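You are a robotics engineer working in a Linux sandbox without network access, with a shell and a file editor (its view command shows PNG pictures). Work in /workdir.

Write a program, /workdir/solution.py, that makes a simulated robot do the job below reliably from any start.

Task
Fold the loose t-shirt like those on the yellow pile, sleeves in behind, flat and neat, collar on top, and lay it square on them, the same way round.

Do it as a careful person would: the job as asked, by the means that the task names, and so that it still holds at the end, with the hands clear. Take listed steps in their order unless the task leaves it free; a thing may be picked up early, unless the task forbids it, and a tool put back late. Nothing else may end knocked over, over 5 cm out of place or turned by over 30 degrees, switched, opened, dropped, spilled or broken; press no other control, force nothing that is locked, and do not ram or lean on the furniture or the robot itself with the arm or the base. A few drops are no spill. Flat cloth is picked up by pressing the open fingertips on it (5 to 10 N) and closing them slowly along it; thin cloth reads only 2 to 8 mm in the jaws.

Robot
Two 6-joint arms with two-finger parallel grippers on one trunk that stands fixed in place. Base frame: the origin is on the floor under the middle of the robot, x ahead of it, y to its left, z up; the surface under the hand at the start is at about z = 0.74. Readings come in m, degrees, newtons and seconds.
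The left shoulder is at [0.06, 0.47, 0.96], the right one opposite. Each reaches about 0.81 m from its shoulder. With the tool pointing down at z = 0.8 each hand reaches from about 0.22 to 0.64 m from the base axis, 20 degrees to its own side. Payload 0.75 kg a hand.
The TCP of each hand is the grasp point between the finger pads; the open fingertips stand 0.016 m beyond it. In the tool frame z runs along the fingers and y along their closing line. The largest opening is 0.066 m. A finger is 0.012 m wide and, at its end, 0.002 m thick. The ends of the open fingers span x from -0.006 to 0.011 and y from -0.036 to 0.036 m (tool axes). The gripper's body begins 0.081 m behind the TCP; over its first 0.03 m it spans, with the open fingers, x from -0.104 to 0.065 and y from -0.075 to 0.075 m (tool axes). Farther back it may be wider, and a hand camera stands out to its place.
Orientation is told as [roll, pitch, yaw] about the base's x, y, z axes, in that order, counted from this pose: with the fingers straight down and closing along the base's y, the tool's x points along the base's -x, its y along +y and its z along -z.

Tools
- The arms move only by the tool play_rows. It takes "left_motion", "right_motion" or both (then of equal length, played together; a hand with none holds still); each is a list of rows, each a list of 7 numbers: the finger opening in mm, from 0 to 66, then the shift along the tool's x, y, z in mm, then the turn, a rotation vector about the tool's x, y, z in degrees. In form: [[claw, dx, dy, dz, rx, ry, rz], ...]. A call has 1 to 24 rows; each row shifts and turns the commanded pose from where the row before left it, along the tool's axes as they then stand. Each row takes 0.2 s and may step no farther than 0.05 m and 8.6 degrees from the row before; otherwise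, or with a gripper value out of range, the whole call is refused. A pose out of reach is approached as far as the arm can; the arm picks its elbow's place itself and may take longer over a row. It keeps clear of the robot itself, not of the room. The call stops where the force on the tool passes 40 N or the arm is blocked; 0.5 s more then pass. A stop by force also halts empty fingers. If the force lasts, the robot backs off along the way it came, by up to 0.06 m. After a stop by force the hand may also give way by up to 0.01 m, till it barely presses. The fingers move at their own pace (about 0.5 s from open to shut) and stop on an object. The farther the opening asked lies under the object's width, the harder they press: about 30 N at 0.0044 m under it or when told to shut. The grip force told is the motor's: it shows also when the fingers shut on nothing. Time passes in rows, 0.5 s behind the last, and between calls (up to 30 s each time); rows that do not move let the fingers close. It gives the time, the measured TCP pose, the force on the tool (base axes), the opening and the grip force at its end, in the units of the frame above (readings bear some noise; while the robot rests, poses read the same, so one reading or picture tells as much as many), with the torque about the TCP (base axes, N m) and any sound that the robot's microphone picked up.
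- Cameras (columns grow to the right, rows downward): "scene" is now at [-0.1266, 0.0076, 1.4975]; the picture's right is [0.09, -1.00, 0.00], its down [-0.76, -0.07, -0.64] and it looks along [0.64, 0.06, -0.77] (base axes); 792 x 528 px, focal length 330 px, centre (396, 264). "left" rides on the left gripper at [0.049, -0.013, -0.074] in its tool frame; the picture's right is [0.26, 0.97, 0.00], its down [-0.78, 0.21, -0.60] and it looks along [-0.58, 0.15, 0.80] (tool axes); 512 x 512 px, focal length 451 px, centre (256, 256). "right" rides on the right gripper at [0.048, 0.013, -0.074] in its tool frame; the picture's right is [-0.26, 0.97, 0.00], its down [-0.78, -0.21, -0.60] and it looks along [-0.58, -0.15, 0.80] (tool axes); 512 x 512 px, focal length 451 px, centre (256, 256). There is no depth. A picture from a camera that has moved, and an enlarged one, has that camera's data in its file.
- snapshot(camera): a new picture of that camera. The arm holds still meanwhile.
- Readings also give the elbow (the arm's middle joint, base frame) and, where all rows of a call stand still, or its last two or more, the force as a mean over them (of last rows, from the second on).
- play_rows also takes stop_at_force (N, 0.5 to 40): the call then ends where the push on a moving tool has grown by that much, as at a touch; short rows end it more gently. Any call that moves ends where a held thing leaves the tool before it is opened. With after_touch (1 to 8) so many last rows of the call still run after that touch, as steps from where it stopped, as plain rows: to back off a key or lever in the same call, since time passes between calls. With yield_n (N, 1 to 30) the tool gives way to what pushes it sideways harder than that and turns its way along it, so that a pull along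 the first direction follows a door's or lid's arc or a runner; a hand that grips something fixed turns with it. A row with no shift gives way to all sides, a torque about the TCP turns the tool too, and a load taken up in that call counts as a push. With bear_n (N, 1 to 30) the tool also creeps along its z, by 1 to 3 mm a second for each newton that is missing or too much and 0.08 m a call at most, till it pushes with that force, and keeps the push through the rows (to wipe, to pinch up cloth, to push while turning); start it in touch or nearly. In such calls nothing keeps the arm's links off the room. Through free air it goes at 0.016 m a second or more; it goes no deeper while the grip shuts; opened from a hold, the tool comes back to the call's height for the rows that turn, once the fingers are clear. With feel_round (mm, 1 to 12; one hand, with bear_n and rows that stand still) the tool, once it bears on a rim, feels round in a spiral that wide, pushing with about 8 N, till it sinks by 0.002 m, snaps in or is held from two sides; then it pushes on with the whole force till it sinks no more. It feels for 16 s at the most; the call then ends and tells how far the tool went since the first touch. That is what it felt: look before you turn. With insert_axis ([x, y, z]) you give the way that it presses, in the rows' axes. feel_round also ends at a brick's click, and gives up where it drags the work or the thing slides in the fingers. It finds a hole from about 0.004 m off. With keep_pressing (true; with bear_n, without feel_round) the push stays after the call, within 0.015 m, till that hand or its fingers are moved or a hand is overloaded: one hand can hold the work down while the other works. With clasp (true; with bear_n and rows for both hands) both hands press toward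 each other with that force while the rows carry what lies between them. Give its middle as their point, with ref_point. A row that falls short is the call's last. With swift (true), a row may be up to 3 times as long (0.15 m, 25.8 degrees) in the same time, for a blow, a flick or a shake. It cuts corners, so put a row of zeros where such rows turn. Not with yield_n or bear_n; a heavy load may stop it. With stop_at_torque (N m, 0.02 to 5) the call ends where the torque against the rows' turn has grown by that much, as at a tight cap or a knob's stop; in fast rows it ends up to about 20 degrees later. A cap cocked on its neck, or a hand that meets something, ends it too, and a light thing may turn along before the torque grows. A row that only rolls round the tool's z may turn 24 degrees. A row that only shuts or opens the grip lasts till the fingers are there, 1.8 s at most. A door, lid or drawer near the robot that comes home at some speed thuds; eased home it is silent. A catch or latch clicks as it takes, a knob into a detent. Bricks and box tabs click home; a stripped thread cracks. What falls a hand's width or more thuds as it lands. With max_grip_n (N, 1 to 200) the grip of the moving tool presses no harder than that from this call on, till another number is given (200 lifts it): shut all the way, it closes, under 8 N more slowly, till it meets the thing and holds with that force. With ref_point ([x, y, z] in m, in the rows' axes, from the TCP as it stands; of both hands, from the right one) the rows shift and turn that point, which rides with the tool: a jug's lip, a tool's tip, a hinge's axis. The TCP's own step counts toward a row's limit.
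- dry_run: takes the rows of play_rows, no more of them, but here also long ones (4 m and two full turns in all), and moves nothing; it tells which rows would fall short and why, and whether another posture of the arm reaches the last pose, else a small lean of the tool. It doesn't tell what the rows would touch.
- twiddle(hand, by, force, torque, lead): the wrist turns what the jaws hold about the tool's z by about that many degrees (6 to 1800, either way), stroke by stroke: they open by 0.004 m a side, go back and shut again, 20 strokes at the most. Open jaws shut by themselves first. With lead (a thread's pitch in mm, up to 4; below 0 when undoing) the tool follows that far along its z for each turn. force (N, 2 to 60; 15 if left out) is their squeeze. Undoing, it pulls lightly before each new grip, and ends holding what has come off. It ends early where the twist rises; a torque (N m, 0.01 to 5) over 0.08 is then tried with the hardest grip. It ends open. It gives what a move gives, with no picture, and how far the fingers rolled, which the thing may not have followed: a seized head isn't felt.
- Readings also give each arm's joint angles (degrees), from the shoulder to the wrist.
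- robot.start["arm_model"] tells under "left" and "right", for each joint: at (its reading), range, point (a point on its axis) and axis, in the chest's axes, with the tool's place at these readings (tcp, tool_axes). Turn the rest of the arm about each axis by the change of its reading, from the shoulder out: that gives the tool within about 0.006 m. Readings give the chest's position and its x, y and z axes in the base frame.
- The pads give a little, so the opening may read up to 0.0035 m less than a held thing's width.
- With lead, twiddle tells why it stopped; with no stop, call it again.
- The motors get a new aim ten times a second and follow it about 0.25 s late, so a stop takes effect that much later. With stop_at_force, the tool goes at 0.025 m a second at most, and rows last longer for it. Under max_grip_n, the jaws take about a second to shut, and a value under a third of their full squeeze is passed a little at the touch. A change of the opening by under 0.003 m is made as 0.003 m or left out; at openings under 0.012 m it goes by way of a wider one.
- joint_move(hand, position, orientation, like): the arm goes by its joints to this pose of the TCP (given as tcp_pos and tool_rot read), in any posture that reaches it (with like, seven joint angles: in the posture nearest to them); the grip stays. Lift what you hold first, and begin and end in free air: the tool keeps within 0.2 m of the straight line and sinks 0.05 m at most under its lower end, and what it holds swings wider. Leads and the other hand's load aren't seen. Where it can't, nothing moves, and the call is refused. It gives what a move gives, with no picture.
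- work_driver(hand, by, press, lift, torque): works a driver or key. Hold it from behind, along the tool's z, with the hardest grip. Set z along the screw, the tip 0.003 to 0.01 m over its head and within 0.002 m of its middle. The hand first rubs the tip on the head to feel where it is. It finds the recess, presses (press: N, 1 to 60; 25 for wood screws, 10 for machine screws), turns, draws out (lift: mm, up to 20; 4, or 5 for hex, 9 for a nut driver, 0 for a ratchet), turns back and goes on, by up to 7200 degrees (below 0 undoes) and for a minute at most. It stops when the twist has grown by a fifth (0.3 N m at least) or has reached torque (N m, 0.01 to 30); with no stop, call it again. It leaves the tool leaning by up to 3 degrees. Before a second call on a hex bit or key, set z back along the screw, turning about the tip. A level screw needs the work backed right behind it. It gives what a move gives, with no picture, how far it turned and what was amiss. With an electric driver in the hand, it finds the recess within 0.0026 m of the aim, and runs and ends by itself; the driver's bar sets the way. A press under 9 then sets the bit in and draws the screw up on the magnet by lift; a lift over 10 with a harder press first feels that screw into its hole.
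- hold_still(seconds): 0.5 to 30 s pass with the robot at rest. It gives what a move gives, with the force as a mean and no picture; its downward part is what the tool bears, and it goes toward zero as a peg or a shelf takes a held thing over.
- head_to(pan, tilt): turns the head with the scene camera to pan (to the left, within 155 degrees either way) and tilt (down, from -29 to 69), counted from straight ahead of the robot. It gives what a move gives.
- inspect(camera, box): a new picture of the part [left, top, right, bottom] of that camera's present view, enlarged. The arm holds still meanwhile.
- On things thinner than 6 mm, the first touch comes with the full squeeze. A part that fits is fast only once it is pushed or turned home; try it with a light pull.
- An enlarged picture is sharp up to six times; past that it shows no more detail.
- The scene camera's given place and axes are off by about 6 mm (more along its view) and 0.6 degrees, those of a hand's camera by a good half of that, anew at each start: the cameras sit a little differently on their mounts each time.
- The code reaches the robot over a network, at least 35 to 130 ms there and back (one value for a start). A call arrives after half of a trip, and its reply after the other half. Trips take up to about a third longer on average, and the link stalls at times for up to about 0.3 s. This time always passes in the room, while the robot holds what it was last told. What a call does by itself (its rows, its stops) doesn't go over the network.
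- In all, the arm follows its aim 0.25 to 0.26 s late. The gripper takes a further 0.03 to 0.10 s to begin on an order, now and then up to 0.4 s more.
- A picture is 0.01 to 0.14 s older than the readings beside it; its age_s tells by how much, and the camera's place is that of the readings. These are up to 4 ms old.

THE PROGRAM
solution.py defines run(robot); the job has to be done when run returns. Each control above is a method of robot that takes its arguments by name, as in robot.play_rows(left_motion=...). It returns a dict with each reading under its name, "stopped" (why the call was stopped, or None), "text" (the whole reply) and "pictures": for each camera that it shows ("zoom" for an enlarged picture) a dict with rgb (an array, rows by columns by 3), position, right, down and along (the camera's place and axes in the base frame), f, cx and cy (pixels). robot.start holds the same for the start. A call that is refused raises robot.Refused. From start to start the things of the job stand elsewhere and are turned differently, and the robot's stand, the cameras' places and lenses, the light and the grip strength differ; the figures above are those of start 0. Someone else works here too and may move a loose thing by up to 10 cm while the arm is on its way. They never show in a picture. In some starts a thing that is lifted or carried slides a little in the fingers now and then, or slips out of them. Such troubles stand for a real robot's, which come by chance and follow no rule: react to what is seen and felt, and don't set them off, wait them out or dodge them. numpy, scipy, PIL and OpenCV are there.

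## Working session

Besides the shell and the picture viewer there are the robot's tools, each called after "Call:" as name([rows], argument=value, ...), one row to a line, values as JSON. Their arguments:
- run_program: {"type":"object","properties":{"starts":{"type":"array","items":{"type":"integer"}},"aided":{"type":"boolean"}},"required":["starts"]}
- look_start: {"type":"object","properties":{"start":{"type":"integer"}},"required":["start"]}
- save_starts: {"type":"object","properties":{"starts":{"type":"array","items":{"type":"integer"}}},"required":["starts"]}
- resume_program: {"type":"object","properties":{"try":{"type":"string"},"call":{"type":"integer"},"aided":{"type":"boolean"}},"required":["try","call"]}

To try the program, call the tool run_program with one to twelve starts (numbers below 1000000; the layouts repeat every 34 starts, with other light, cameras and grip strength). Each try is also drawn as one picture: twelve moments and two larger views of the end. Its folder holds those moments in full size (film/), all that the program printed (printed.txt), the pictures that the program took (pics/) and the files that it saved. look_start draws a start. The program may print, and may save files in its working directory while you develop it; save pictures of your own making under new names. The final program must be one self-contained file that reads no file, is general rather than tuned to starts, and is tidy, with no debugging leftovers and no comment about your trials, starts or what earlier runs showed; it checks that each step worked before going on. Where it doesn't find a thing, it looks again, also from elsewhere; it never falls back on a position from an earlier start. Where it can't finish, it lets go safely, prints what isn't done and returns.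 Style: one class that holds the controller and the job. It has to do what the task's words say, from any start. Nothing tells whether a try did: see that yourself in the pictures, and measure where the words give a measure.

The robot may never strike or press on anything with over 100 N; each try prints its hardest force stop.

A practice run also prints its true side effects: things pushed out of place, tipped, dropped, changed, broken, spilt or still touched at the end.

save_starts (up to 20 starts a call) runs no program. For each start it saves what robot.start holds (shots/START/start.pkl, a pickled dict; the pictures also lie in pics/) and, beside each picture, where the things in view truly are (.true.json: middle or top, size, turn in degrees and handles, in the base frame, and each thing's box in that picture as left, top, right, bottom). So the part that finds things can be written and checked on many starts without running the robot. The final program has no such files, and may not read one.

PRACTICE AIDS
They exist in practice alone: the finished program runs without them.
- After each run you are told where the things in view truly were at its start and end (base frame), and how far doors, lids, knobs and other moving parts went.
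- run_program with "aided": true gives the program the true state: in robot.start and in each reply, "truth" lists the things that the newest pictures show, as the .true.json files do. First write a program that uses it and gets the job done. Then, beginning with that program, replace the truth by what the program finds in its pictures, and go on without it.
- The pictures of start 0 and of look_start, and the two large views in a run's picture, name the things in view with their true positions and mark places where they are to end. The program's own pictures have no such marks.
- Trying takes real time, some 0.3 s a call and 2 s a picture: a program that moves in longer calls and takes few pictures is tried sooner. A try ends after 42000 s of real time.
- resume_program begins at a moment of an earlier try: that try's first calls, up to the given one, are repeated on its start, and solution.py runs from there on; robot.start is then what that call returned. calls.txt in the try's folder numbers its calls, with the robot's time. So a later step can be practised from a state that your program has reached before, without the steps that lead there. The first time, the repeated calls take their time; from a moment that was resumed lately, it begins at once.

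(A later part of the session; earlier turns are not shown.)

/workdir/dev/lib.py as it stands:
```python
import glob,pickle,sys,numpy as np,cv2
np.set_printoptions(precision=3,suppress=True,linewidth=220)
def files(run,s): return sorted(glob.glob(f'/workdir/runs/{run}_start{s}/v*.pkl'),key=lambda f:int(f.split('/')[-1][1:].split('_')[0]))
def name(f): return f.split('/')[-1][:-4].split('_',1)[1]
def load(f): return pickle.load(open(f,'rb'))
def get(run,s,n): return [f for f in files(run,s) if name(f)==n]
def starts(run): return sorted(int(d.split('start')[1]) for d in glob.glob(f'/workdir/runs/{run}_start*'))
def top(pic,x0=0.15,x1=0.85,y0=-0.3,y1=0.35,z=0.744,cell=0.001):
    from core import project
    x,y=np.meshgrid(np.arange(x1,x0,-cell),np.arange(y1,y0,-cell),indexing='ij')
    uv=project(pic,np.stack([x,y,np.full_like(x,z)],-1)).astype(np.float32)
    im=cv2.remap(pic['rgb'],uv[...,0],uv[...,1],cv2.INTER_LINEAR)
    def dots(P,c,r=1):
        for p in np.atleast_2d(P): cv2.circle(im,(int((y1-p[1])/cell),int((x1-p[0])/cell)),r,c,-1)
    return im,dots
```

Call:
run_program(starts=[35,36,39,41,45,46,47,48,50,51,52,53], aided=true)

```text
start 35: the program ran to its end; ended at 245 s after 159 calls; force stops 0; side effects: none; picture: runs/019_start35/film.png
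truly, at the start (base frame, m): loose t-shirt middle [0.479, 0.049, 0.742], its own corners (two of the hem, then the upper outer ends) [[0.263, -0.137, 0.742], [0.234, 0.194, 0.742], [0.572, 0.31, 0.743], [0.616, -0.193, 0.743]], the middle of its top edge [0.681, 0.066, 0.742], 100% lying open; folded t-shirt middle [0.481, 0.433, 0.792], turned -86.0 degrees; folded t-shirt middle [0.487, 0.43, 0.771], turned -85.0 degrees; watch strap box middle [0.328, -0.442, 0.748], turned -86.0 degrees; folded t-shirt middle [0.493, 0.435, 0.75], turned -88.0 degrees; earphone box middle [0.428, -0.442, 0.748], turned -95.0 degrees
truly, at the end (base frame, m): loose t-shirt middle [0.467, 0.425, 0.814], its own corners (two of the hem, then the upper outer ends) [[0.562, 0.45, 0.812], [0.554, 0.401, 0.811], [0.518, 0.419, 0.812], [0.503, 0.377, 0.811]], the middle of its top edge [0.571, 0.423, 0.81], 26% lying open; watch strap box middle [0.328, -0.442, 0.748], turned -86.0 degrees; folded t-shirt middle [0.484, 0.425, 0.792], turned -88.0 degrees; earphone box middle [0.428, -0.442, 0.748], turned -95.0 degrees; folded t-shirt middle [0.49, 0.422, 0.771], turned -87.0 degrees; folded t-shirt middle [0.494, 0.425, 0.75], turned -89.0 degrees; kraft mailer left inner wall middle [0.343, -0.587, 0.741], turned to 0.0 degrees (shut 90.0, open 0.0); kraft mailer left wall top middle [0.343, -0.618, 0.741], turned to 0.0 degrees (shut 90.0, open 0.0)
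truly, parts that move: kraft mailer left inner wall turns from 90 (shut) to 0 (open) degrees: 0 at the start, 0 to 0 on the way, 0 at the end; kraft mailer left wall top turns from 90 (shut) to 0 (open) degrees: 0 at the start, 0 to 0 on the way, 0 at the end

start 36: the program ran to its end; ended at 312 s after 179 calls; force stops 0; side effects: none; picture: runs/019_start36/film.png
truly, at the start (base frame, m): loose t-shirt middle [0.479, 0.049, 0.742], its own corners (two of the hem, then the upper outer ends) [[0.263, -0.138, 0.742], [0.234, 0.194, 0.742], [0.572, 0.31, 0.743], [0.616, -0.193, 0.743]], the middle of its top edge [0.681, 0.066, 0.742], 100% lying open; folded t-shirt middle [0.478, 0.44, 0.792], turned -89.0 degrees; folded t-shirt middle [0.485, 0.434, 0.771], turned -88.0 degrees; folded t-shirt middle [0.487, 0.438, 0.75], turned -91.0 degrees; watch strap box middle [0.328, -0.442, 0.748], turned -86.0 degrees; earphone box middle [0.428, -0.442, 0.748], turned -95.0 degrees
truly, at the end (base frame, m): loose t-shirt middle [0.462, 0.439, 0.813], its own corners (two of the hem, then the upper outer ends) [[0.561, 0.461, 0.811], [0.561, 0.413, 0.817], [0.475, 0.477, 0.815], [0.491, 0.394, 0.811]], the middle of its top edge [0.56, 0.434, 0.814], 26% lying open; folded t-shirt middle [0.48, 0.443, 0.792], turned -89.0 degrees; watch strap box middle [0.328, -0.442, 0.748], turned -86.0 degrees; folded t-shirt middle [0.486, 0.439, 0.771], turned -87.0 degrees; earphone box middle [0.428, -0.442, 0.748], turned -95.0 degrees; folded t-shirt middle [0.491, 0.442, 0.75], turned -89.0 degrees; kraft mailer left inner wall middle [0.343, -0.587, 0.741], turned to 0.0 degrees (shut 90.0, open 0.0); kraft mailer left wall top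 middle [0.343, -0.618, 0.741], turned to 0.0 degrees (shut 90.0, open 0.0)
truly, parts that move: kraft mailer left inner wall turns from 90 (shut) to 0 (open) degrees: 0 at the start, 0 to 0 on the way, 0 at the end; kraft mailer left wall top turns from 90 (shut) to 0 (open) degrees: 0 at the start, 0 to 0 on the way, 0 at the end; kraft mailer left outer wall turns from 90 (shut) to 0 (open) degrees: -0 at the start, -0 to -0 on the way, -0 at the end; kraft mailer left back ear turns from 90 (shut) to 0 (open) degrees: 0 at the start, 0 to 0 on the way, 0 at the end; kraft mailer left front ear turns from 90 (shut) to 0 (open) degrees: -0 at the start, -0 to -0 on the way, -0 at the end

start 39: the program ran to its end; ended at 277 s after 170 calls; force stops 0; side effects: none; picture: runs/019_start39/film.png
truly, at the start (base frame, m): loose t-shirt middle [0.479, 0.049, 0.742], its own corners (two of the hem, then the upper outer ends) [[0.263, -0.138, 0.742], [0.234, 0.194, 0.742], [0.572, 0.31, 0.743], [0.616, -0.193, 0.743]], the middle of its top edge [0.681, 0.066, 0.742], 100% lying open; folded t-shirt middle [0.441, 0.445, 0.792], turned -90.0 degrees; folded t-shirt middle [0.448, 0.439, 0.771], turned -89.0 degrees; folded t-shirt middle [0.451, 0.443, 0.75], turned -91.0 degrees
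truly, at the end (base frame, m): loose t-shirt middle [0.422, 0.445, 0.813], its own corners (two of the hem, then the upper outer ends) [[0.522, 0.458, 0.812], [0.517, 0.398, 0.818], [0.421, 0.484, 0.817], [0.457, 0.395, 0.816]], the middle of its top edge [0.523, 0.441, 0.81], 26% lying open; folded t-shirt middle [0.438, 0.444, 0.792], turned -93.0 degrees; folded t-shirt middle [0.441, 0.437, 0.771], turned -91.0 degrees; watch strap box middle [0.328, -0.442, 0.748], turned -86.0 degrees; folded t-shirt middle [0.445, 0.432, 0.75], turned -94.0 degrees; earphone box middle [0.428, -0.442, 0.748], turned -95.0 degrees; kraft mailer left inner wall middle [0.343, -0.587, 0.741], turned to 0.0 degrees (shut 90.0, open 0.0)
truly, parts that move: kraft mailer left inner wall turns from 90 (shut) to 0 (open) degrees: 0 at the start, 0 to 0 on the way, 0 at the end; kraft mailer left wall top turns from 90 (shut) to 0 (open) degrees: 0 at the start, 0 to 0 on the way, 0 at the end; kraft mailer left outer wall turns from 90 (shut) to 0 (open) degrees: -0 at the start, -0 to -0 on the way, -0 at the end

start 41: the program ran to its end; ended at 259 s after 172 calls; force stops 0; side effects: none; picture: runs/019_start41/film.png
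truly, at the start (base frame, m): loose t-shirt middle [0.479, 0.049, 0.742], its own corners (two of the hem, then the upper outer ends) [[0.263, -0.138, 0.742], [0.234, 0.194, 0.742], [0.572, 0.31, 0.743], [0.616, -0.193, 0.743]], the middle of its top edge [0.681, 0.066, 0.742], 100% lying open
truly, at the end (base frame, m): loose t-shirt middle [0.496, 0.45, 0.813], its own corners (two of the hem, then the upper outer ends) [[0.59, 0.474, 0.812], [0.585, 0.413, 0.811], [0.533, 0.485, 0.815], [0.528, 0.404, 0.812]], the middle of its top edge [0.606, 0.447, 0.806], 28% lying open; watch strap box middle [0.328, -0.442, 0.748], turned -86.0 degrees; folded t-shirt middle [0.509, 0.446, 0.792], turned -92.0 degrees; earphone box middle [0.428, -0.442, 0.748], turned -95.0 degrees; folded t-shirt middle [0.512, 0.439, 0.771], turned -92.0 degrees; folded t-shirt middle [0.516, 0.443, 0.75], turned -92.0 degrees; kraft mailer left inner wall middle [0.343, -0.587, 0.741], turned to 0.0 degrees (shut 90.0, open 0.0); kraft mailer left wall top middle [0.343, -0.618, 0.741], turned to 0.0 degrees (shut 90.0, open 0.0)
truly, parts that move: kraft mailer left inner wall turns from 90 (shut) to 0 (open) degrees: 0 at the start, 0 to 0 on the way, 0 at the end; kraft mailer left wall top turns from 90 (shut) to 0 (open) degrees: 0 at the start, 0 to 0 on the way, 0 at the end

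start 45: the program ran to its end; ended at 313 s after 183 calls; force stops 0; side effects: none; picture: runs/019_start45/film.png
truly, at the start (base frame, m): loose t-shirt middle [0.479, 0.049, 0.742], its own corners (two of the hem, then the upper outer ends) [[0.263, -0.138, 0.742], [0.234, 0.194, 0.742], [0.572, 0.31, 0.743], [0.616, -0.193, 0.743]], the middle of its top edge [0.681, 0.066, 0.742], 100% lying open; folded t-shirt middle [0.466, 0.507, 0.792], turned -90.0 degrees; folded t-shirt middle [0.473, 0.501, 0.771], turned -89.0 degrees; folded t-shirt middle [0.476, 0.505, 0.75], turned -91.0 degrees
truly, at the end (base frame, m): loose t-shirt middle [0.458, 0.507, 0.813], its own corners (two of the hem, then the upper outer ends) [[0.558, 0.539, 0.813], [0.555, 0.443, 0.811], [0.486, 0.549, 0.817], [0.49, 0.472, 0.811]], the middle of its top edge [0.563, 0.504, 0.809], 27% lying open; folded t-shirt middle [0.471, 0.505, 0.792], turned -90.0 degrees; watch strap box middle [0.328, -0.442, 0.748], turned -86.0 degrees; folded t-shirt middle [0.477, 0.501, 0.771], turned -88.0 degrees; earphone box middle [0.428, -0.442, 0.748], turned -95.0 degrees; folded t-shirt middle [0.481, 0.505, 0.75], turned -89.0 degrees; kraft mailer left inner wall middle [0.343, -0.587, 0.741], turned to 0.0 degrees (shut 90.0, open 0.0)
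truly, parts that move: kraft mailer left inner wall turns from 90 (shut) to 0 (open) degrees: 0 at the start, 0 to 0 on the way, 0 at the end; kraft mailer left wall top turns from 90 (shut) to 0 (open) degrees: 0 at the start, 0 to 0 on the way, 0 at the end; kraft mailer left outer wall turns from 90 (shut) to 0 (open) degrees: -0 at the start, -0 to -0 on the way, -0 at the end

start 46: the program ran to its end; ended at 290 s after 182 calls; force stops 0; side effects: none; picture: runs/019_start46/film.png
truly, at the start (base frame, m): loose t-shirt middle [0.479, 0.049, 0.742], its own corners (two of the hem, then the upper outer ends) [[0.263, -0.138, 0.742], [0.234, 0.194, 0.742], [0.572, 0.31, 0.743], [0.616, -0.193, 0.743]], the middle of its top edge [0.681, 0.066, 0.742], 100% lying open; folded t-shirt middle [0.495, 0.508, 0.792], turned -89.0 degrees; folded t-shirt middle [0.501, 0.503, 0.771], turned -87.0 degrees; watch strap box middle [0.328, -0.442, 0.748], turned -86.0 degrees; folded t-shirt middle [0.504, 0.507, 0.75], turned -90.0 degrees; earphone box middle [0.428, -0.442, 0.748], turned -95.0 degrees
truly, at the end (base frame, m): loose t-shirt middle [0.476, 0.499, 0.813], its own corners (two of the hem, then the upper outer ends) [[0.577, 0.508, 0.812], [0.572, 0.477, 0.811], [0.488, 0.544, 0.815], [0.51, 0.449, 0.811]], the middle of its top edge [0.576, 0.503, 0.815], 28% lying open; watch strap box middle [0.328, -0.442, 0.748], turned -86.0 degrees; folded t-shirt middle [0.496, 0.503, 0.792], turned -87.0 degrees; earphone box middle [0.428, -0.442, 0.748], turned -95.0 degrees; folded t-shirt middle [0.502, 0.5, 0.771], turned -86.0 degrees; folded t-shirt middle [0.506, 0.499, 0.75], turned -88.0 degrees; kraft mailer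 left inner wall middle [0.343, -0.587, 0.741], turned to 0.0 degrees (shut 90.0, open 0.0); kraft mailer left wall top middle [0.343, -0.618, 0.741], turned to 0.0 degrees (shut 90.0, open 0.0)
truly, parts that move: kraft mailer left inner wall turns from 90 (shut) to 0 (open) degrees: 0 at the start, 0 to 0 on the way, 0 at the end; kraft mailer left wall top turns from 90 (shut) to 0 (open) degrees: 0 at the start, 0 to 0 on the way, 0 at the end; kraft mailer left outer wall turns from 90 (shut) to 0 (open) degrees: -0 at the start, -0 to -0 on the way, -0 at the end

start 47: the program ran to its end; ended at 279 s after 167 calls; force stops 0; side effects: none; picture: runs/019_start47/film.png
truly, at the start (base frame, m): loose t-shirt middle [0.479, 0.049, 0.742], its own corners (two of the hem, then the upper outer ends) [[0.263, -0.137, 0.742], [0.234, 0.194, 0.742], [0.572, 0.31, 0.743], [0.616, -0.193, 0.743]], the middle of its top edge [0.681, 0.066, 0.742], 100% lying open; folded t-shirt middle [0.435, 0.473, 0.792], turned -89.0 degrees; folded t-shirt middle [0.441, 0.468, 0.771], turned -88.0 degrees; watch strap box middle [0.328, -0.442, 0.748], turned -86.0 degrees; earphone box middle [0.428, -0.442, 0.748], turned -95.0 degrees
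truly, at the end (base frame, m): loose t-shirt middle [0.415, 0.485, 0.813], its own corners (two of the hem, then the upper outer ends) [[0.51, 0.515, 0.816], [0.512, 0.458, 0.813], [0.44, 0.525, 0.82], [0.451, 0.43, 0.812]], the middle of its top edge [0.519, 0.477, 0.81], 27% lying open; folded t-shirt middle [0.436, 0.479, 0.792], turned -88.0 degrees; folded t-shirt middle [0.442, 0.475, 0.771], turned -86.0 degrees; watch strap box middle [0.328, -0.442, 0.748], turned -86.0 degrees; folded t-shirt middle [0.446, 0.477, 0.75], turned -88.0 degrees; earphone box middle [0.428, -0.442, 0.748], turned -95.0 degrees; kraft mailer left inner wall middle [0.343, -0.587, 0.741], turned to 0.0 degrees (shut 90.0, open 0.0); kraft mailer left wall top middle [0.343, -0.618, 0.741], turned to 0.0 degrees (shut 90.0, open 0.0)
truly, parts that move: kraft mailer left inner wall turns from 90 (shut) to 0 (open) degrees: 0 at the start, 0 to 0 on the way, 0 at the end; kraft mailer left wall top turns from 90 (shut) to 0 (open) degrees: 0 at the start, 0 to 0 on the way, 0 at the end

start 48: the program ran to its end; ended at 285 s after 182 calls; force stops 0; side effects: none; picture: runs/019_start48/film.png
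truly, at the start (base frame, m): loose t-shirt middle [0.479, 0.049, 0.742], its own corners (two of the hem, then the upper outer ends) [[0.263, -0.138, 0.742], [0.234, 0.194, 0.742], [0.572, 0.31, 0.743], [0.616, -0.193, 0.743]], the middle of its top edge [0.681, 0.066, 0.742], 100% lying open; folded t-shirt middle [0.424, 0.467, 0.792], turned -88.0 degrees; folded t-shirt middle [0.43, 0.462, 0.771], turned -87.0 degrees; watch strap box middle [0.328, -0.442, 0.748], turned -86.0 degrees; folded t-shirt middle [0.435, 0.466, 0.75], turned -90.0 degrees; earphone box middle [0.428, -0.442, 0.748], turned -95.0 degrees
truly, at the end (base frame, m): loose t-shirt middle [0.407, 0.469, 0.814], its own corners (two of the hem, then the upper outer ends) [[0.5, 0.498, 0.817], [0.504, 0.453, 0.819], [0.434, 0.527, 0.816], [0.443, 0.418, 0.811]], the middle of its top edge [0.507, 0.477, 0.812], 25% lying open; folded t-shirt middle [0.425, 0.476, 0.792], turned -91.0 degrees; folded t-shirt middle [0.431, 0.47, 0.771], turned -89.0 degrees; watch strap box middle [0.328, -0.442, 0.748], turned -86.0 degrees; folded t-shirt middle [0.434, 0.467, 0.75], turned -90.0 degrees; earphone box middle [0.428, -0.442, 0.748], turned -95.0 degrees; kraft mailer left inner wall middle [0.343, -0.587, 0.741], turned to 0.0 degrees (shut 90.0, open 0.0)
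truly, parts that move: kraft mailer left inner wall turns from 90 (shut) to 0 (open) degrees: 0 at the start, 0 to 0 on the way, 0 at the end; kraft mailer left wall top turns from 90 (shut) to 0 (open) degrees: 0 at the start, 0 to 0 on the way, 0 at the end; kraft mailer left outer wall turns from 90 (shut) to 0 (open) degrees: -0 at the start, -0 to -0 on the way, -0 at the end

start 50: the program ran to its end; ended at 328 s after 184 calls; force stops 0; side effects: none; picture: runs/019_start50/film.png
truly, at the start (base frame, m): loose t-shirt middle [0.479, 0.049, 0.742], its own corners (two of the hem, then the upper outer ends) [[0.263, -0.138, 0.742], [0.234, 0.194, 0.742], [0.572, 0.31, 0.743], [0.616, -0.193, 0.743]], the middle of its top edge [0.681, 0.066, 0.742], 100% lying open; folded t-shirt middle [0.48, 0.451, 0.792], turned -77.0 degrees; folded t-shirt middle [0.487, 0.449, 0.771], turned -76.0 degrees; folded t-shirt middle [0.491, 0.457, 0.75], turned -78.0 degrees
truly, at the end (base frame, m): loose t-shirt middle [0.468, 0.455, 0.813], its own corners (two of the hem, then the upper outer ends) [[0.55, 0.504, 0.815], [0.564, 0.452, 0.816], [0.47, 0.497, 0.816], [0.509, 0.421, 0.812]], the middle of its top edge [0.561, 0.494, 0.813], 27% lying open; folded t-shirt middle [0.476, 0.465, 0.792], turned -71.0 degrees; watch strap box middle [0.328, -0.442, 0.748], turned -86.0 degrees; folded t-shirt middle [0.481, 0.461, 0.771], turned -70.0 degrees; earphone box middle [0.428, -0.442, 0.748], turned -95.0 degrees; folded t-shirt middle [0.487, 0.46, 0.75], turned -75.0 degrees; kraft mailer left inner wall middle [0.343, -0.587, 0.741], turned to 0.0 degrees (shut 90.0, open 0.0); kraft mailer left wall top middle [0.343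, -0.618, 0.741], turned to 0.0 degrees (shut 90.0, open 0.0)
truly, parts that move: kraft mailer left inner wall turns from 90 (shut) to 0 (open) degrees: 0 at the start, 0 to 0 on the way, 0 at the end; kraft mailer left wall top turns from 90 (shut) to 0 (open) degrees: 0 at the start, 0 to 0 on the way, 0 at the end

start 51: the program ran to its end; ended at 315 s after 177 calls; force stops 0; side effects: none; picture: runs/019_start51/film.png
truly, at the start (base frame, m): loose t-shirt middle [0.479, 0.049, 0.742], its own corners (two of the hem, then the upper outer ends) [[0.263, -0.138, 0.742], [0.234, 0.194, 0.742], [0.572, 0.31, 0.743], [0.616, -0.193, 0.743]], the middle of its top edge [0.681, 0.066, 0.742], 100% lying open; folded t-shirt middle [0.386, 0.476, 0.792], turned -89.0 degrees; folded t-shirt middle [0.393, 0.47, 0.771], turned -88.0 degrees; folded t-shirt middle [0.395, 0.475, 0.75], turned -91.0 degrees
truly, at the end (base frame, m): loose t-shirt middle [0.378, 0.474, 0.816], its own corners (two of the hem, then the upper outer ends) [[0.408, 0.535, 0.804], [0.483, 0.473, 0.813], [0.416, 0.481, 0.817], [0.413, 0.458, 0.809]], the middle of its top edge [0.481, 0.505, 0.804], 26% lying open; folded t-shirt middle [0.403, 0.481, 0.792], turned -93.0 degrees; folded t-shirt middle [0.406, 0.473, 0.771], turned -92.0 degrees; folded t-shirt middle [0.41, 0.473, 0.75], turned -95.0 degrees; watch strap box middle [0.328, -0.442, 0.748], turned -86.0 degrees; earphone box middle [0.428, -0.442, 0.748], turned -95.0 degrees; kraft mailer left inner wall middle [0.343, -0.587, 0.741], turned to 0.0 degrees (shut 90.0, open 0.0); kraft mailer left wall top middle [0.343, -0.618, 0.741], turned to 0.0 degrees (shut 90.0, open 0.0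)
truly, parts that move: kraft mailer left inner wall turns from 90 (shut) to 0 (open) degrees: 0 at the start, 0 to 0 on the way, 0 at the end; kraft mailer left wall top turns from 90 (shut) to 0 (open) degrees: 0 at the start, 0 to 0 on the way, 0 at the end; kraft mailer left outer wall turns from 90 (shut) to 0 (open) degrees: -0 at the start, -0 to -0 on the way, -0 at the end

start 52: the program ran to its end; ended at 161 s after 118 calls; force stops 0; side effects: none; picture: runs/019_start52/film.png
truly, at the start (base frame, m): loose t-shirt middle [0.479, 0.049, 0.742], its own corners (two of the hem, then the upper outer ends) [[0.263, -0.138, 0.742], [0.234, 0.194, 0.742], [0.572, 0.31, 0.743], [0.616, -0.193, 0.743]], the middle of its top edge [0.681, 0.066, 0.742], 100% lying open; folded t-shirt middle [0.411, 0.448, 0.792], turned -107.0 degrees; folded t-shirt middle [0.411, 0.437, 0.771], turned -106.0 degrees; folded t-shirt middle [0.418, 0.444, 0.75], turned -108.0 degrees
truly, at the end (base frame, m): loose t-shirt middle [0.397, 0.032, 0.744], its own corners (two of the hem, then the upper outer ends) [[0.511, -0.179, 0.742], [0.33, -0.185, 0.754], [0.415, 0.14, 0.753], [0.607, 0.156, 0.741]], the middle of its top edge [0.359, 0.23, 0.742], 78% lying open; folded t-shirt middle [0.411, 0.448, 0.792], turned -107.0 degrees; folded t-shirt middle [0.411, 0.437, 0.771], turned -106.0 degrees; watch strap box middle [0.328, -0.442, 0.748], turned -86.0 degrees; folded t-shirt middle [0.418, 0.444, 0.75], turned -108.0 degrees; earphone box middle [0.428, -0.442, 0.748], turned -95.0 degrees; kraft mailer left inner wall middle [0.343, -0.587, 0.741], turned to 0.0 degrees (shut 90.0, open 0.0); kraft mailer left wall top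 middle [0.343, -0.618, 0.741], turned to 0.0 degrees (shut 90.0, open 0.0)
truly, parts that move: kraft mailer left inner wall turns from 90 (shut) to 0 (open) degrees: 0 at the start, 0 to 0 on the way, 0 at the end; kraft mailer left wall top turns from 90 (shut) to 0 (open) degrees: 0 at the start, 0 to 0 on the way, 0 at the end
Not done: the shirt is not folded and on its pile, as the fingers get no hold of the cloth.

start 53: the program ran to its end; ended at 267 s after 174 calls; force stops 0; side effects: none; picture: runs/019_start53/film.png
truly, at the start (base frame, m): loose t-shirt middle [0.479, 0.049, 0.742], its own corners (two of the hem, then the upper outer ends) [[0.263, -0.137, 0.742], [0.234, 0.194, 0.742], [0.572, 0.31, 0.743], [0.616, -0.193, 0.743]], the middle of its top edge [0.681, 0.066, 0.742], 100% lying open
truly, at the end (base frame, m): loose t-shirt middle [0.483, 0.438, 0.813], its own corners (two of the hem, then the upper outer ends) [[0.553, 0.511, 0.811], [0.584, 0.435, 0.811], [0.519, 0.419, 0.808], [0.513, 0.415, 0.808]], the middle of its top edge [0.58, 0.47, 0.814], 29% lying open; watch strap box middle [0.328, -0.442, 0.748], turned -86.0 degrees; folded t-shirt middle [0.497, 0.441, 0.792], turned -69.0 degrees; earphone box middle [0.428, -0.442, 0.748], turned -95.0 degrees; folded t-shirt middle [0.502, 0.435, 0.771], turned -68.0 degrees; folded t-shirt middle [0.507, 0.432, 0.75], turned -72.0 degrees; kraft mailer left inner wall middle [0.343, -0.587, 0.741], turned to 0.0 degrees (shut 90.0, open 0.0); kraft mailer left wall top middle [0.343, -0.618, 0.741], turned to 0.0 degrees (shut 90.0, open 0.0)
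truly, parts that move: kraft mailer left inner wall turns from 90 (shut) to 0 (open) degrees: 0 at the start, 0 to 0 on the way, 0 at the end; kraft mailer left wall top turns from 90 (shut) to 0 (open) degrees: 0 at the start, 0 to 0 on the way, 0 at the end
```

```bash
cd /workdir; for s in 35 36 39 41 45 46 47 48 50 51 52 53; do echo "start $s: $(head -1 runs/019_start$s/log.txt) $(grep -c SETBACK runs/019_start$s/log.txt) $(grep -h '^stack' runs/019_start$s/log.txt)"; grep -h "SETBACK\|Traceback" runs/019_start$s/log.txt; done; cd dev; python3 t35.py 019 | sed 's/\. */ /g; s/  */ /g'
```

```text
start 35: start 2 (0.05, 0.024, 22, 6, 0.85) 0 stack [-21.3  -1.5] [-16.4   0.3   8.9  14.2]
start 36: start 18 (0.05, 0.024, 22, 6, 0.68) 0 stack [-32.8  -1.5] [-19.9  -1.    6.9  10.8]
start 39: start 3 (0.05, 0.024, 22, 6, 0.85) 0 stack [-28.8   4.9] [-15.7   0.3  11.6  15.4]
start 41: start 0 (0.05, 0.024, 22, 6, 0.85) 0 stack [-15.8   5.1] [-16.2   1.   16.5  24. ]
start 45: start 4 (0.05, 0.024, 22, 6, 0.85) 0 stack [-18.1   2.9] [-13.9   0.7  11.9  16.3]
start 46: start 13 (0.05, 0.024, 22, 6, 0.68) 0 stack [-33.3   1. ] [-18.3  -0.8   8.1  12.4]
start 47: start 12 (0.05, 0.024, 22, 6, 0.85) 0 stack [-25.   -4.3] [-19.6   0.4  12.9  16.4]
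start 48: start 11 (0.05, 0.024, 22, 6, 0.68) 0 stack [-31.7  -4.9] [-21.2  -2.5   2.3   5.8]
start 50: start 4 (0.05, 0.024, 22, 6, 0.85) 0 stack [-21.5  -2.5] [-14.6  -0.1   6.   10.6]
start 51: start 15 (0.05, 0.024, 22, 6, 0.85) 0 stack [-21.6   3. ] [-29.1  -0.5  16.9  21.7]
start 52: start 15 (0.05, 0.024, 22, 6, 0.85) 4 
SETBACK the fingers get no hold of the cloth
SETBACK the fingers get no hold of the cloth
SETBACK the fingers get no hold of the cloth
SETBACK the fingers get no hold of the cloth
start 53: start 3 (0.05, 0.024, 22, 6, 0.85) 0 stack [-15.7  -5.5] [-14.1   1.1  12.5  14. ]
35 | pre neck 216 end [208 208 ] hem [183 175 ] w 182 | hang [152 159 ] | last neck 146 end [151 162 ] hem [156 162 ] w 171 tips 124 h [37 39 ] | end neck 197 end [189 193 ] hem [187 181 ] w 187
36 | pre neck 212 end [203 205 ] hem [184 187 ] w 183 | hang [126 117 ] | last neck 136 end [149 150 ] hem [154 146 ] w 181 tips 138 h [35 34 ] | end neck 192 end [201 195 ] hem [194 193 ] w 177
39 | pre neck 212 end [205 204 ] hem [186 184 ] w 180 | hang [137 125 ] | last neck 137 end [131 155 ] hem [154 163 ] w 186 tips 133 h [35 38 ] | end neck 197 end [204 200 ] hem [194 194 ] w 174
41 | pre neck 223 end [213 212 ] hem [186 182 ] w 190 | hang [120 158 ] | last neck 158 end [155 156 ] hem [170 171 ] w 190 tips 137 h [30 33 ] | end neck 211 end [199 200 ] hem [193 191 ] w 197
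45 | pre neck 215 end [206 208 ] hem [183 181 ] w 182 | hang [147 157 ] | last neck 160 end [158 170 ] hem [173 169 ] w 176 tips 140 h [32 28 ] | end neck 204 end [196 197 ] hem [198 196 ] w 195
46 | pre neck 210 end [201 202 ] hem [190 181 ] w 180 | hang [143 100 ] | last neck 142 end [137 154 ] hem [150 156 ] w 175 tips 141 h [35 37 ] | end neck 197 end [207 202 ] hem [197 192 ] w 170
47 | pre neck 218 end [206 211 ] hem [189 193 ] w 182 | hang [138 120 ] | last neck 126 end [126 141 ] hem [137 148 ] w 192 tips 124 h [37 37 ] | end neck 197 end [197 184 ] hem [188 191 ] w 198
48 | pre neck 216 end [205 209 ] hem [188 184 ] w 180 | hang [146 133 ] | last neck 158 end [162 146 ] hem [158 151 ] w 175 tips 131 h [34 35 ] | end neck 195 end [200 200 ] hem [189 191 ] w 172
50 | pre neck 221 end [212 214 ] hem [193 180 ] w 180 | hang [176 137 ] | last neck 147 end [157 156 ] hem [162 167 ] w 183 tips 129 h [34 36 ] | end neck 194 end [199 198 ] hem [186 184 ] w 171
51 | pre neck 219 end [210 208 ] hem [177 179 ] w 190 | hang [175 152 ] | last neck 166 end [172 141 ] hem [119 167 ] w 168 tips 117 h [33 32 ] | end neck 189 end [175 185 ] hem [126 182 ] w 183
53 | pre neck 223 end [215 215 ] hem [188 181 ] w 183 | hang [160 91 ] | last neck 154 end [163 157 ] hem [170 167 ] w 189 tips 134 h [34 38 ] | end neck 194 end [194 194 ] hem [184 185 ] w 199
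```

```bash
cd /workdir; sed -n '/fold_second_side/,$p' runs/019_start52/log.txt | grep -v "piles\|truth" | cut -c1-210 | head -90
```

```text
#### step fold_second_side
  #30 n=2 l:[0.286 0.49  1.042] e=[ 6  0 -3] F=[3 0 0] g=37.6 r:[ 0.302 -0.3    1.028] e=[ 2  0 -7] F=[4 2 1] g=38.3 
== v16 Blook call=31 t=40 real=627
pile [  0.402   0.46  -19.583] [0.196 0.169 0.062]
track [ 0.002 -0.001] -2.2 1.0
bring [ 0.188 -0.011  3.   ]
  #32 n=11 l:[0.499 0.201 0.774] e=[ 2 -2  5] F=[-2  1  2] g=31.7 r:[ 0.525 -0.117  0.772] e=[1 5 3] F=[-9 -6  1] g=29.3 
== v17 Bhover call=33 t=44 real=635
moved 1 1238
  #34 n=15 l:[0.328 0.225 0.798] e=[ -1   2 -11] F=[ 0  0 -4] g=28.6 r:[ 0.337 -0.123  0.794] e=[ -3  -5 -15] F=[ 1  1 -3] g=29.3 
  #35 n=10 l:[0.279 0.493 1.039] e=[-1  3 -6] F=[ 2  0 -4] g=37.6 r:[ 0.302 -0.3    1.029] e=[ 2  0 -6] F=[3 2 0] g=38.3 
== v18 Blook call=36 t=50 real=752
pile [  0.402   0.46  -19.433] [0.196 0.169 0.062]
track [ 0.003 -0.   ] -0.8 1.0
bring [ 0.    -0.015  0.75 ]
  #37 n=14 l:[0.588 0.147 0.772] e=[ 4  0 11] F=[2 0 1] g=37.6 r:[ 0.497 -0.176  0.769] e=[1 4 8] F=[1 0 2] g=38.3 
== v19 Bhover call=38 t=54 real=763
moved 0 1509
aim left 48 [-3.3  4.7] [-1.5 -4.5] 1.0
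aim right 48 [-3.5  0. ] [-2.5 -5.4] 1.0
  #41 n=5 l:[0.58  0.154 0.74 ] e=[3 1 7] F=[2 0 6] g=37.4 r:[ 0.493 -0.179  0.743] e=[ 5  4 10] F=[-2 -2  7] g=38.3 
  #44 n=8 l:[0.581 0.152 0.739] e=[ 5 -1 11] F=[0 2 9] g=0.0 r:[ 0.493 -0.176  0.743] e=[ 5  7 10] F=[ 1  3 11] g=2.4 
  #47 n=3 l:[0.582 0.149 0.768] e=[ 1 -2  7] F=[0 0 3] g=38.1 
== v26 Bheld call=48 t=62 real=944
aim left 82 [ 13.5 -10.5] [ 12. -15.] 1.0
SETBACK the fingers get no hold of the cloth
  #50 n=6 l:[0.577 0.151 0.815] e=[ -4   0 -26] F=[ 1  0 -3] g=38.1 r:[ 0.483 -0.183  0.791] e=[ -5   0 -22] F=[ 0  0 -2] g=26.4 
  #51 n=13 l:[0.283 0.49  1.039] e=[ 3  0 -6] F=[4 0 2] g=38.1 r:[ 0.304 -0.298  1.03 ] e=[ 4  2 -5] F=[5 2 1] g=36.5 
== v28 Blook call=52 t=67 real=1023
pile [  0.402   0.46  -19.538] [0.196 0.169 0.062]
track [ 0.003 -0.002] 0.8 1.0
bring [ 0.009 -0.019  0.   ]
  #53 n=14 l:[0.602 0.14  0.769] e=[ 5 -1  8] F=[2 0 1] g=38.1 r:[ 0.496 -0.181  0.764] e=[-1  3  3] F=[-4 -4  2] g=36.5 
== v29 Bhover call=54 t=71 real=1032
moved 0 1480
aim left 52 [-2.12  2.24] [-3.6 -2.3] 1.0
aim right 60 [0.  3.3] [-2.52 -2.14] 1.0
  #57 n=5 l:[0.594 0.144 0.741] e=[ 4 -1  7] F=[1 0 1] g=38.1 r:[ 0.497 -0.179  0.742] e=[ 3  3 10] F=[ 2  0 11] g=36.5 
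  #60 n=8 l:[0.597 0.144 0.738] e=[ 6 -2  9] F=[ 7 -2 11] g=0.0 r:[ 0.496 -0.177  0.743] e=[ 2  6 10] F=[-1  1 10] g=2.4 
  #63 n=3 l:[0.598 0.139 0.766] e=[ 3 -4  5] F=[-11   5   2] g=38.1 
== v36 Bheld call=64 t=85 real=1386
aim left 74 [ 13.8 -14.5] [ 10.1 -16.8] 1.0
SETBACK the fingers get no hold of the cloth
  #66 n=6 l:[0.588 0.145 0.815] e=[ -6   2 -26] F=[ 0 -1 -3] g=38.1 r:[ 0.486 -0.185  0.789] e=[ -8  -2 -23] F=[ 0  0 -3] g=26.4 
  #67 n=13 l:[0.282 0.486 1.039] e=[ 2 -4 -6] F=[5 0 0] g=38.1 r:[ 0.3   -0.299  1.029] e=[ 0  1 -6] F=[5 3 1] g=38.5 
== v38 Blook call=68 t=91 real=1454
pile [  0.402   0.46  -19.514] [0.196 0.169 0.062]
track [ 0.003 -0.002] 1.5 1.0
bring [ 0.016 -0.025 -1.5  ]
  #69 n=14 l:[0.612 0.13  0.768] e=[0 2 7] F=[-8  3  1] g=38.1 r:[ 0.509 -0.187  0.767] e=[-1  4  6] F=[-1 -1  2] g=38.5 
== v39 Bhover call=70 t=95 real=1461
moved 0 1505
aim left 76 [-6.4  5.2] [-10.   3.] 0.86
aim right 62 [-4.  -1.1] [-6.5 -3.2] 1.0
  #73 n=5 l:[0.604 0.136 0.741] e=[2 1 6] F=[3 0 2] g=38.1 r:[ 0.505 -0.191  0.742] e=[3 4 9] F=[ 1  1 10] g=38.5 
  #76 n=8 l:[0.604 0.137 0.736] e=[2 1 7] F=[-9  5  3] g=0.0 r:[ 0.505 -0.188  0.743] e=[ 3  7 10] F=[-4  0 11] g=2.9 
  #79 n=3 l:[0.603 0.135 0.749] e=[ -3   2 -12] F=[-2  2 -1] g=38.1 
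== v46 Bheld call=80 t=102 real=1620
aim left 69 [ 0.3 -4.7] [-9.8 -1.8] 0.99
  #82 n=5 l:[0.603 0.13  0.739] e=[ 1 -1  4] F=[-4  3  3] g=38.1 
  #84 n=8 l:[0.609 0.127 0.738] e=[ 7 -4 14] F=[-6  3  8] g=0.0 
  #86 n=3 l:[0.606 0.125 0.764] e=[ 0 -3  3] F=[-8  2  2] g=38.1 
== v50 Bheld call=87 t=112 real=1964
aim left 77 [ 15.  -11.1] [  5.2 -12.9] 1.0
SETBACK the fingers get no hold of the cloth
  #89 n=6 l:[0.6   0.128 0.813] e=[ -6   0 -28] F=[ 2  0 -2] g=38.1 r:[ 0.497 -0.195  0.79 ] e=[ -5   0 -23] F=[ 0 -1 -3] g=25.7 
  #90 n=14 l:[0.283 0.488 1.039] e=[ 3 -2 -6] F=[4 2 1] g=38.1 r:[ 0.306 -0.298  1.029] e=[ 6  2 -6] F=[4 4 1] g=37.8 
== v52 Blook call=91 t=118 real=2035
pile [  0.402   0.46  -19.619] [0.196 0.169 0.062]
track [ 0.003 -0.001] 0.8 0.99
bring [ 0.021 -0.031 -2.25 ]
  #92 n=10 l:[0.369 0.187 0.774] e=[2 2 5] F=[0 2 1] g=29.0 r:[ 0.363 -0.14   0.775] e=[-1  1  6] F=[-3 -4  2] g=31.9 
== v53 Bhover call=93 t=121 real=2042
moved 0 1212
  #94 n=10 l:[0.329 0.228 0.8  ] e=[-1  5 -9] F=[-1  0 -3] g=29.0 r:[ 0.339 -0.12   0.794] e=[ -1  -2 -15] F=[ 0 -1 -3] g=28.8 
  #95 n=10 l:[0.285 0.49  1.036] e=[ 5  0 -9] F=[ 1  0 -2] g=38.1 r:[ 0.301 -0.297  1.029] e=[ 1  3 -6] F=[4 3 0] g=37.8 
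== v54 Blook call=96 t=127 real=2131
pile [  0.402   0.46  -19.447] [0.196 0.169 0.062]
track [ 0.002 -0.003] -1.5 1.0
bring [ 0.009 -0.008  1.5  ]
  #97 n=13 l:[0.59  0.162 0.764] e=[5 2 3] F=[-5  2  2] g=38.1 r:[ 0.505 -0.162  0.769] e=[1 4 8] F=[0 0 2] g=37.8 
== v55 Bhover call=98 t=131 real=2142
moved 0 1398
aim left 66 [ 6.5 -6.3] [-3.5 -3.3] 1.0
aim right 65 [0. 0.] [-6.5 -3.2] 1.0
  #101 n=5 l:[0.591 0.155 0.74 ] e=[ 3 -1  7] F=[ 6 -2 12] g=37.2 r:[ 0.502 -0.164  0.743] e=[ 2  5 10] F=[2 0 6] g=37.8 
  #104 n=8 l:[0.593 0.155 0.738] e=[ 5 -1 10] F=[ 6 -1 10] g=0.0 r:[ 0.503 -0.163  0.743] e=[ 2  6 10] F=[-1  0  9] g=3.1 
  #107 n=3 l:[0.591 0.153 0.761] e=[-1 -1  0] F=[ 2 -2  1] g=38.1 
== v62 Bheld call=108 t=149 real=2736
aim left 59 [ 3.5 -7.5] [ -0.  -10.8] 1.0
```

```bash
cd /workdir/dev; python3 rows.py 019 380 52 Babove_left:0 Bpressed_left:0 Bpinched_left:0 Babove_left:1 Bheld:0@0.58,0.15,0.75,0.1 Babove_left:2 Bpressed_left:1 Bpinched_left:1 Babove_left:3 Bheld:1@0.58,0.15,0.75,0.1 Babove_left:4 Bpressed_left:2 Bpinched_left:2 Bpressed_left:3 Bpinched_left:3 Aabove_left:0 Apressed_left:0 Apinched_left:0 Bpressed_left:4 Bpinched_left:4 5; sed -n '/fold_second_side/,$p' ../runs/019_start52/log.txt | grep -v "piles\|truth" | cut -c1-210 | sed -n '91,110p'
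```

```text
  #110 n=5 l:[0.594 0.148 0.74 ] e=[ 3 -1  7] F=[-11   4   5] g=37.8 
  #112 n=8 l:[0.598 0.148 0.738] e=[ 7 -1 12] F=[-7  3  4] g=0.0 
  #114 n=3 l:[0.594 0.149 0.751] e=[ -2   3 -10] F=[ 7 -3 -1] g=38.1 
== v66 Bheld call=115 t=155 real=2891
aim left 56 [ 1.76 -0.01] [  1.7 -10.8] 1.0
SETBACK the fingers get no hold of the cloth
  #117 n=6 l:[0.592 0.149 0.815] e=[ -4   2 -26] F=[ 0  0 -2] g=38.1 r:[ 0.491 -0.17   0.79 ] e=[ -9  -1 -23] F=[-1  0 -3] g=26.2 
#### step put_pile_back
  #118 n=13 l:[0.285 0.487 1.044] e=[ 5 -3 -1] F=[5 1 2] g=38.1 r:[ 0.303 -0.299  1.032] e=[ 3  1 -3] F=[4 3 1] g=38.1 
```

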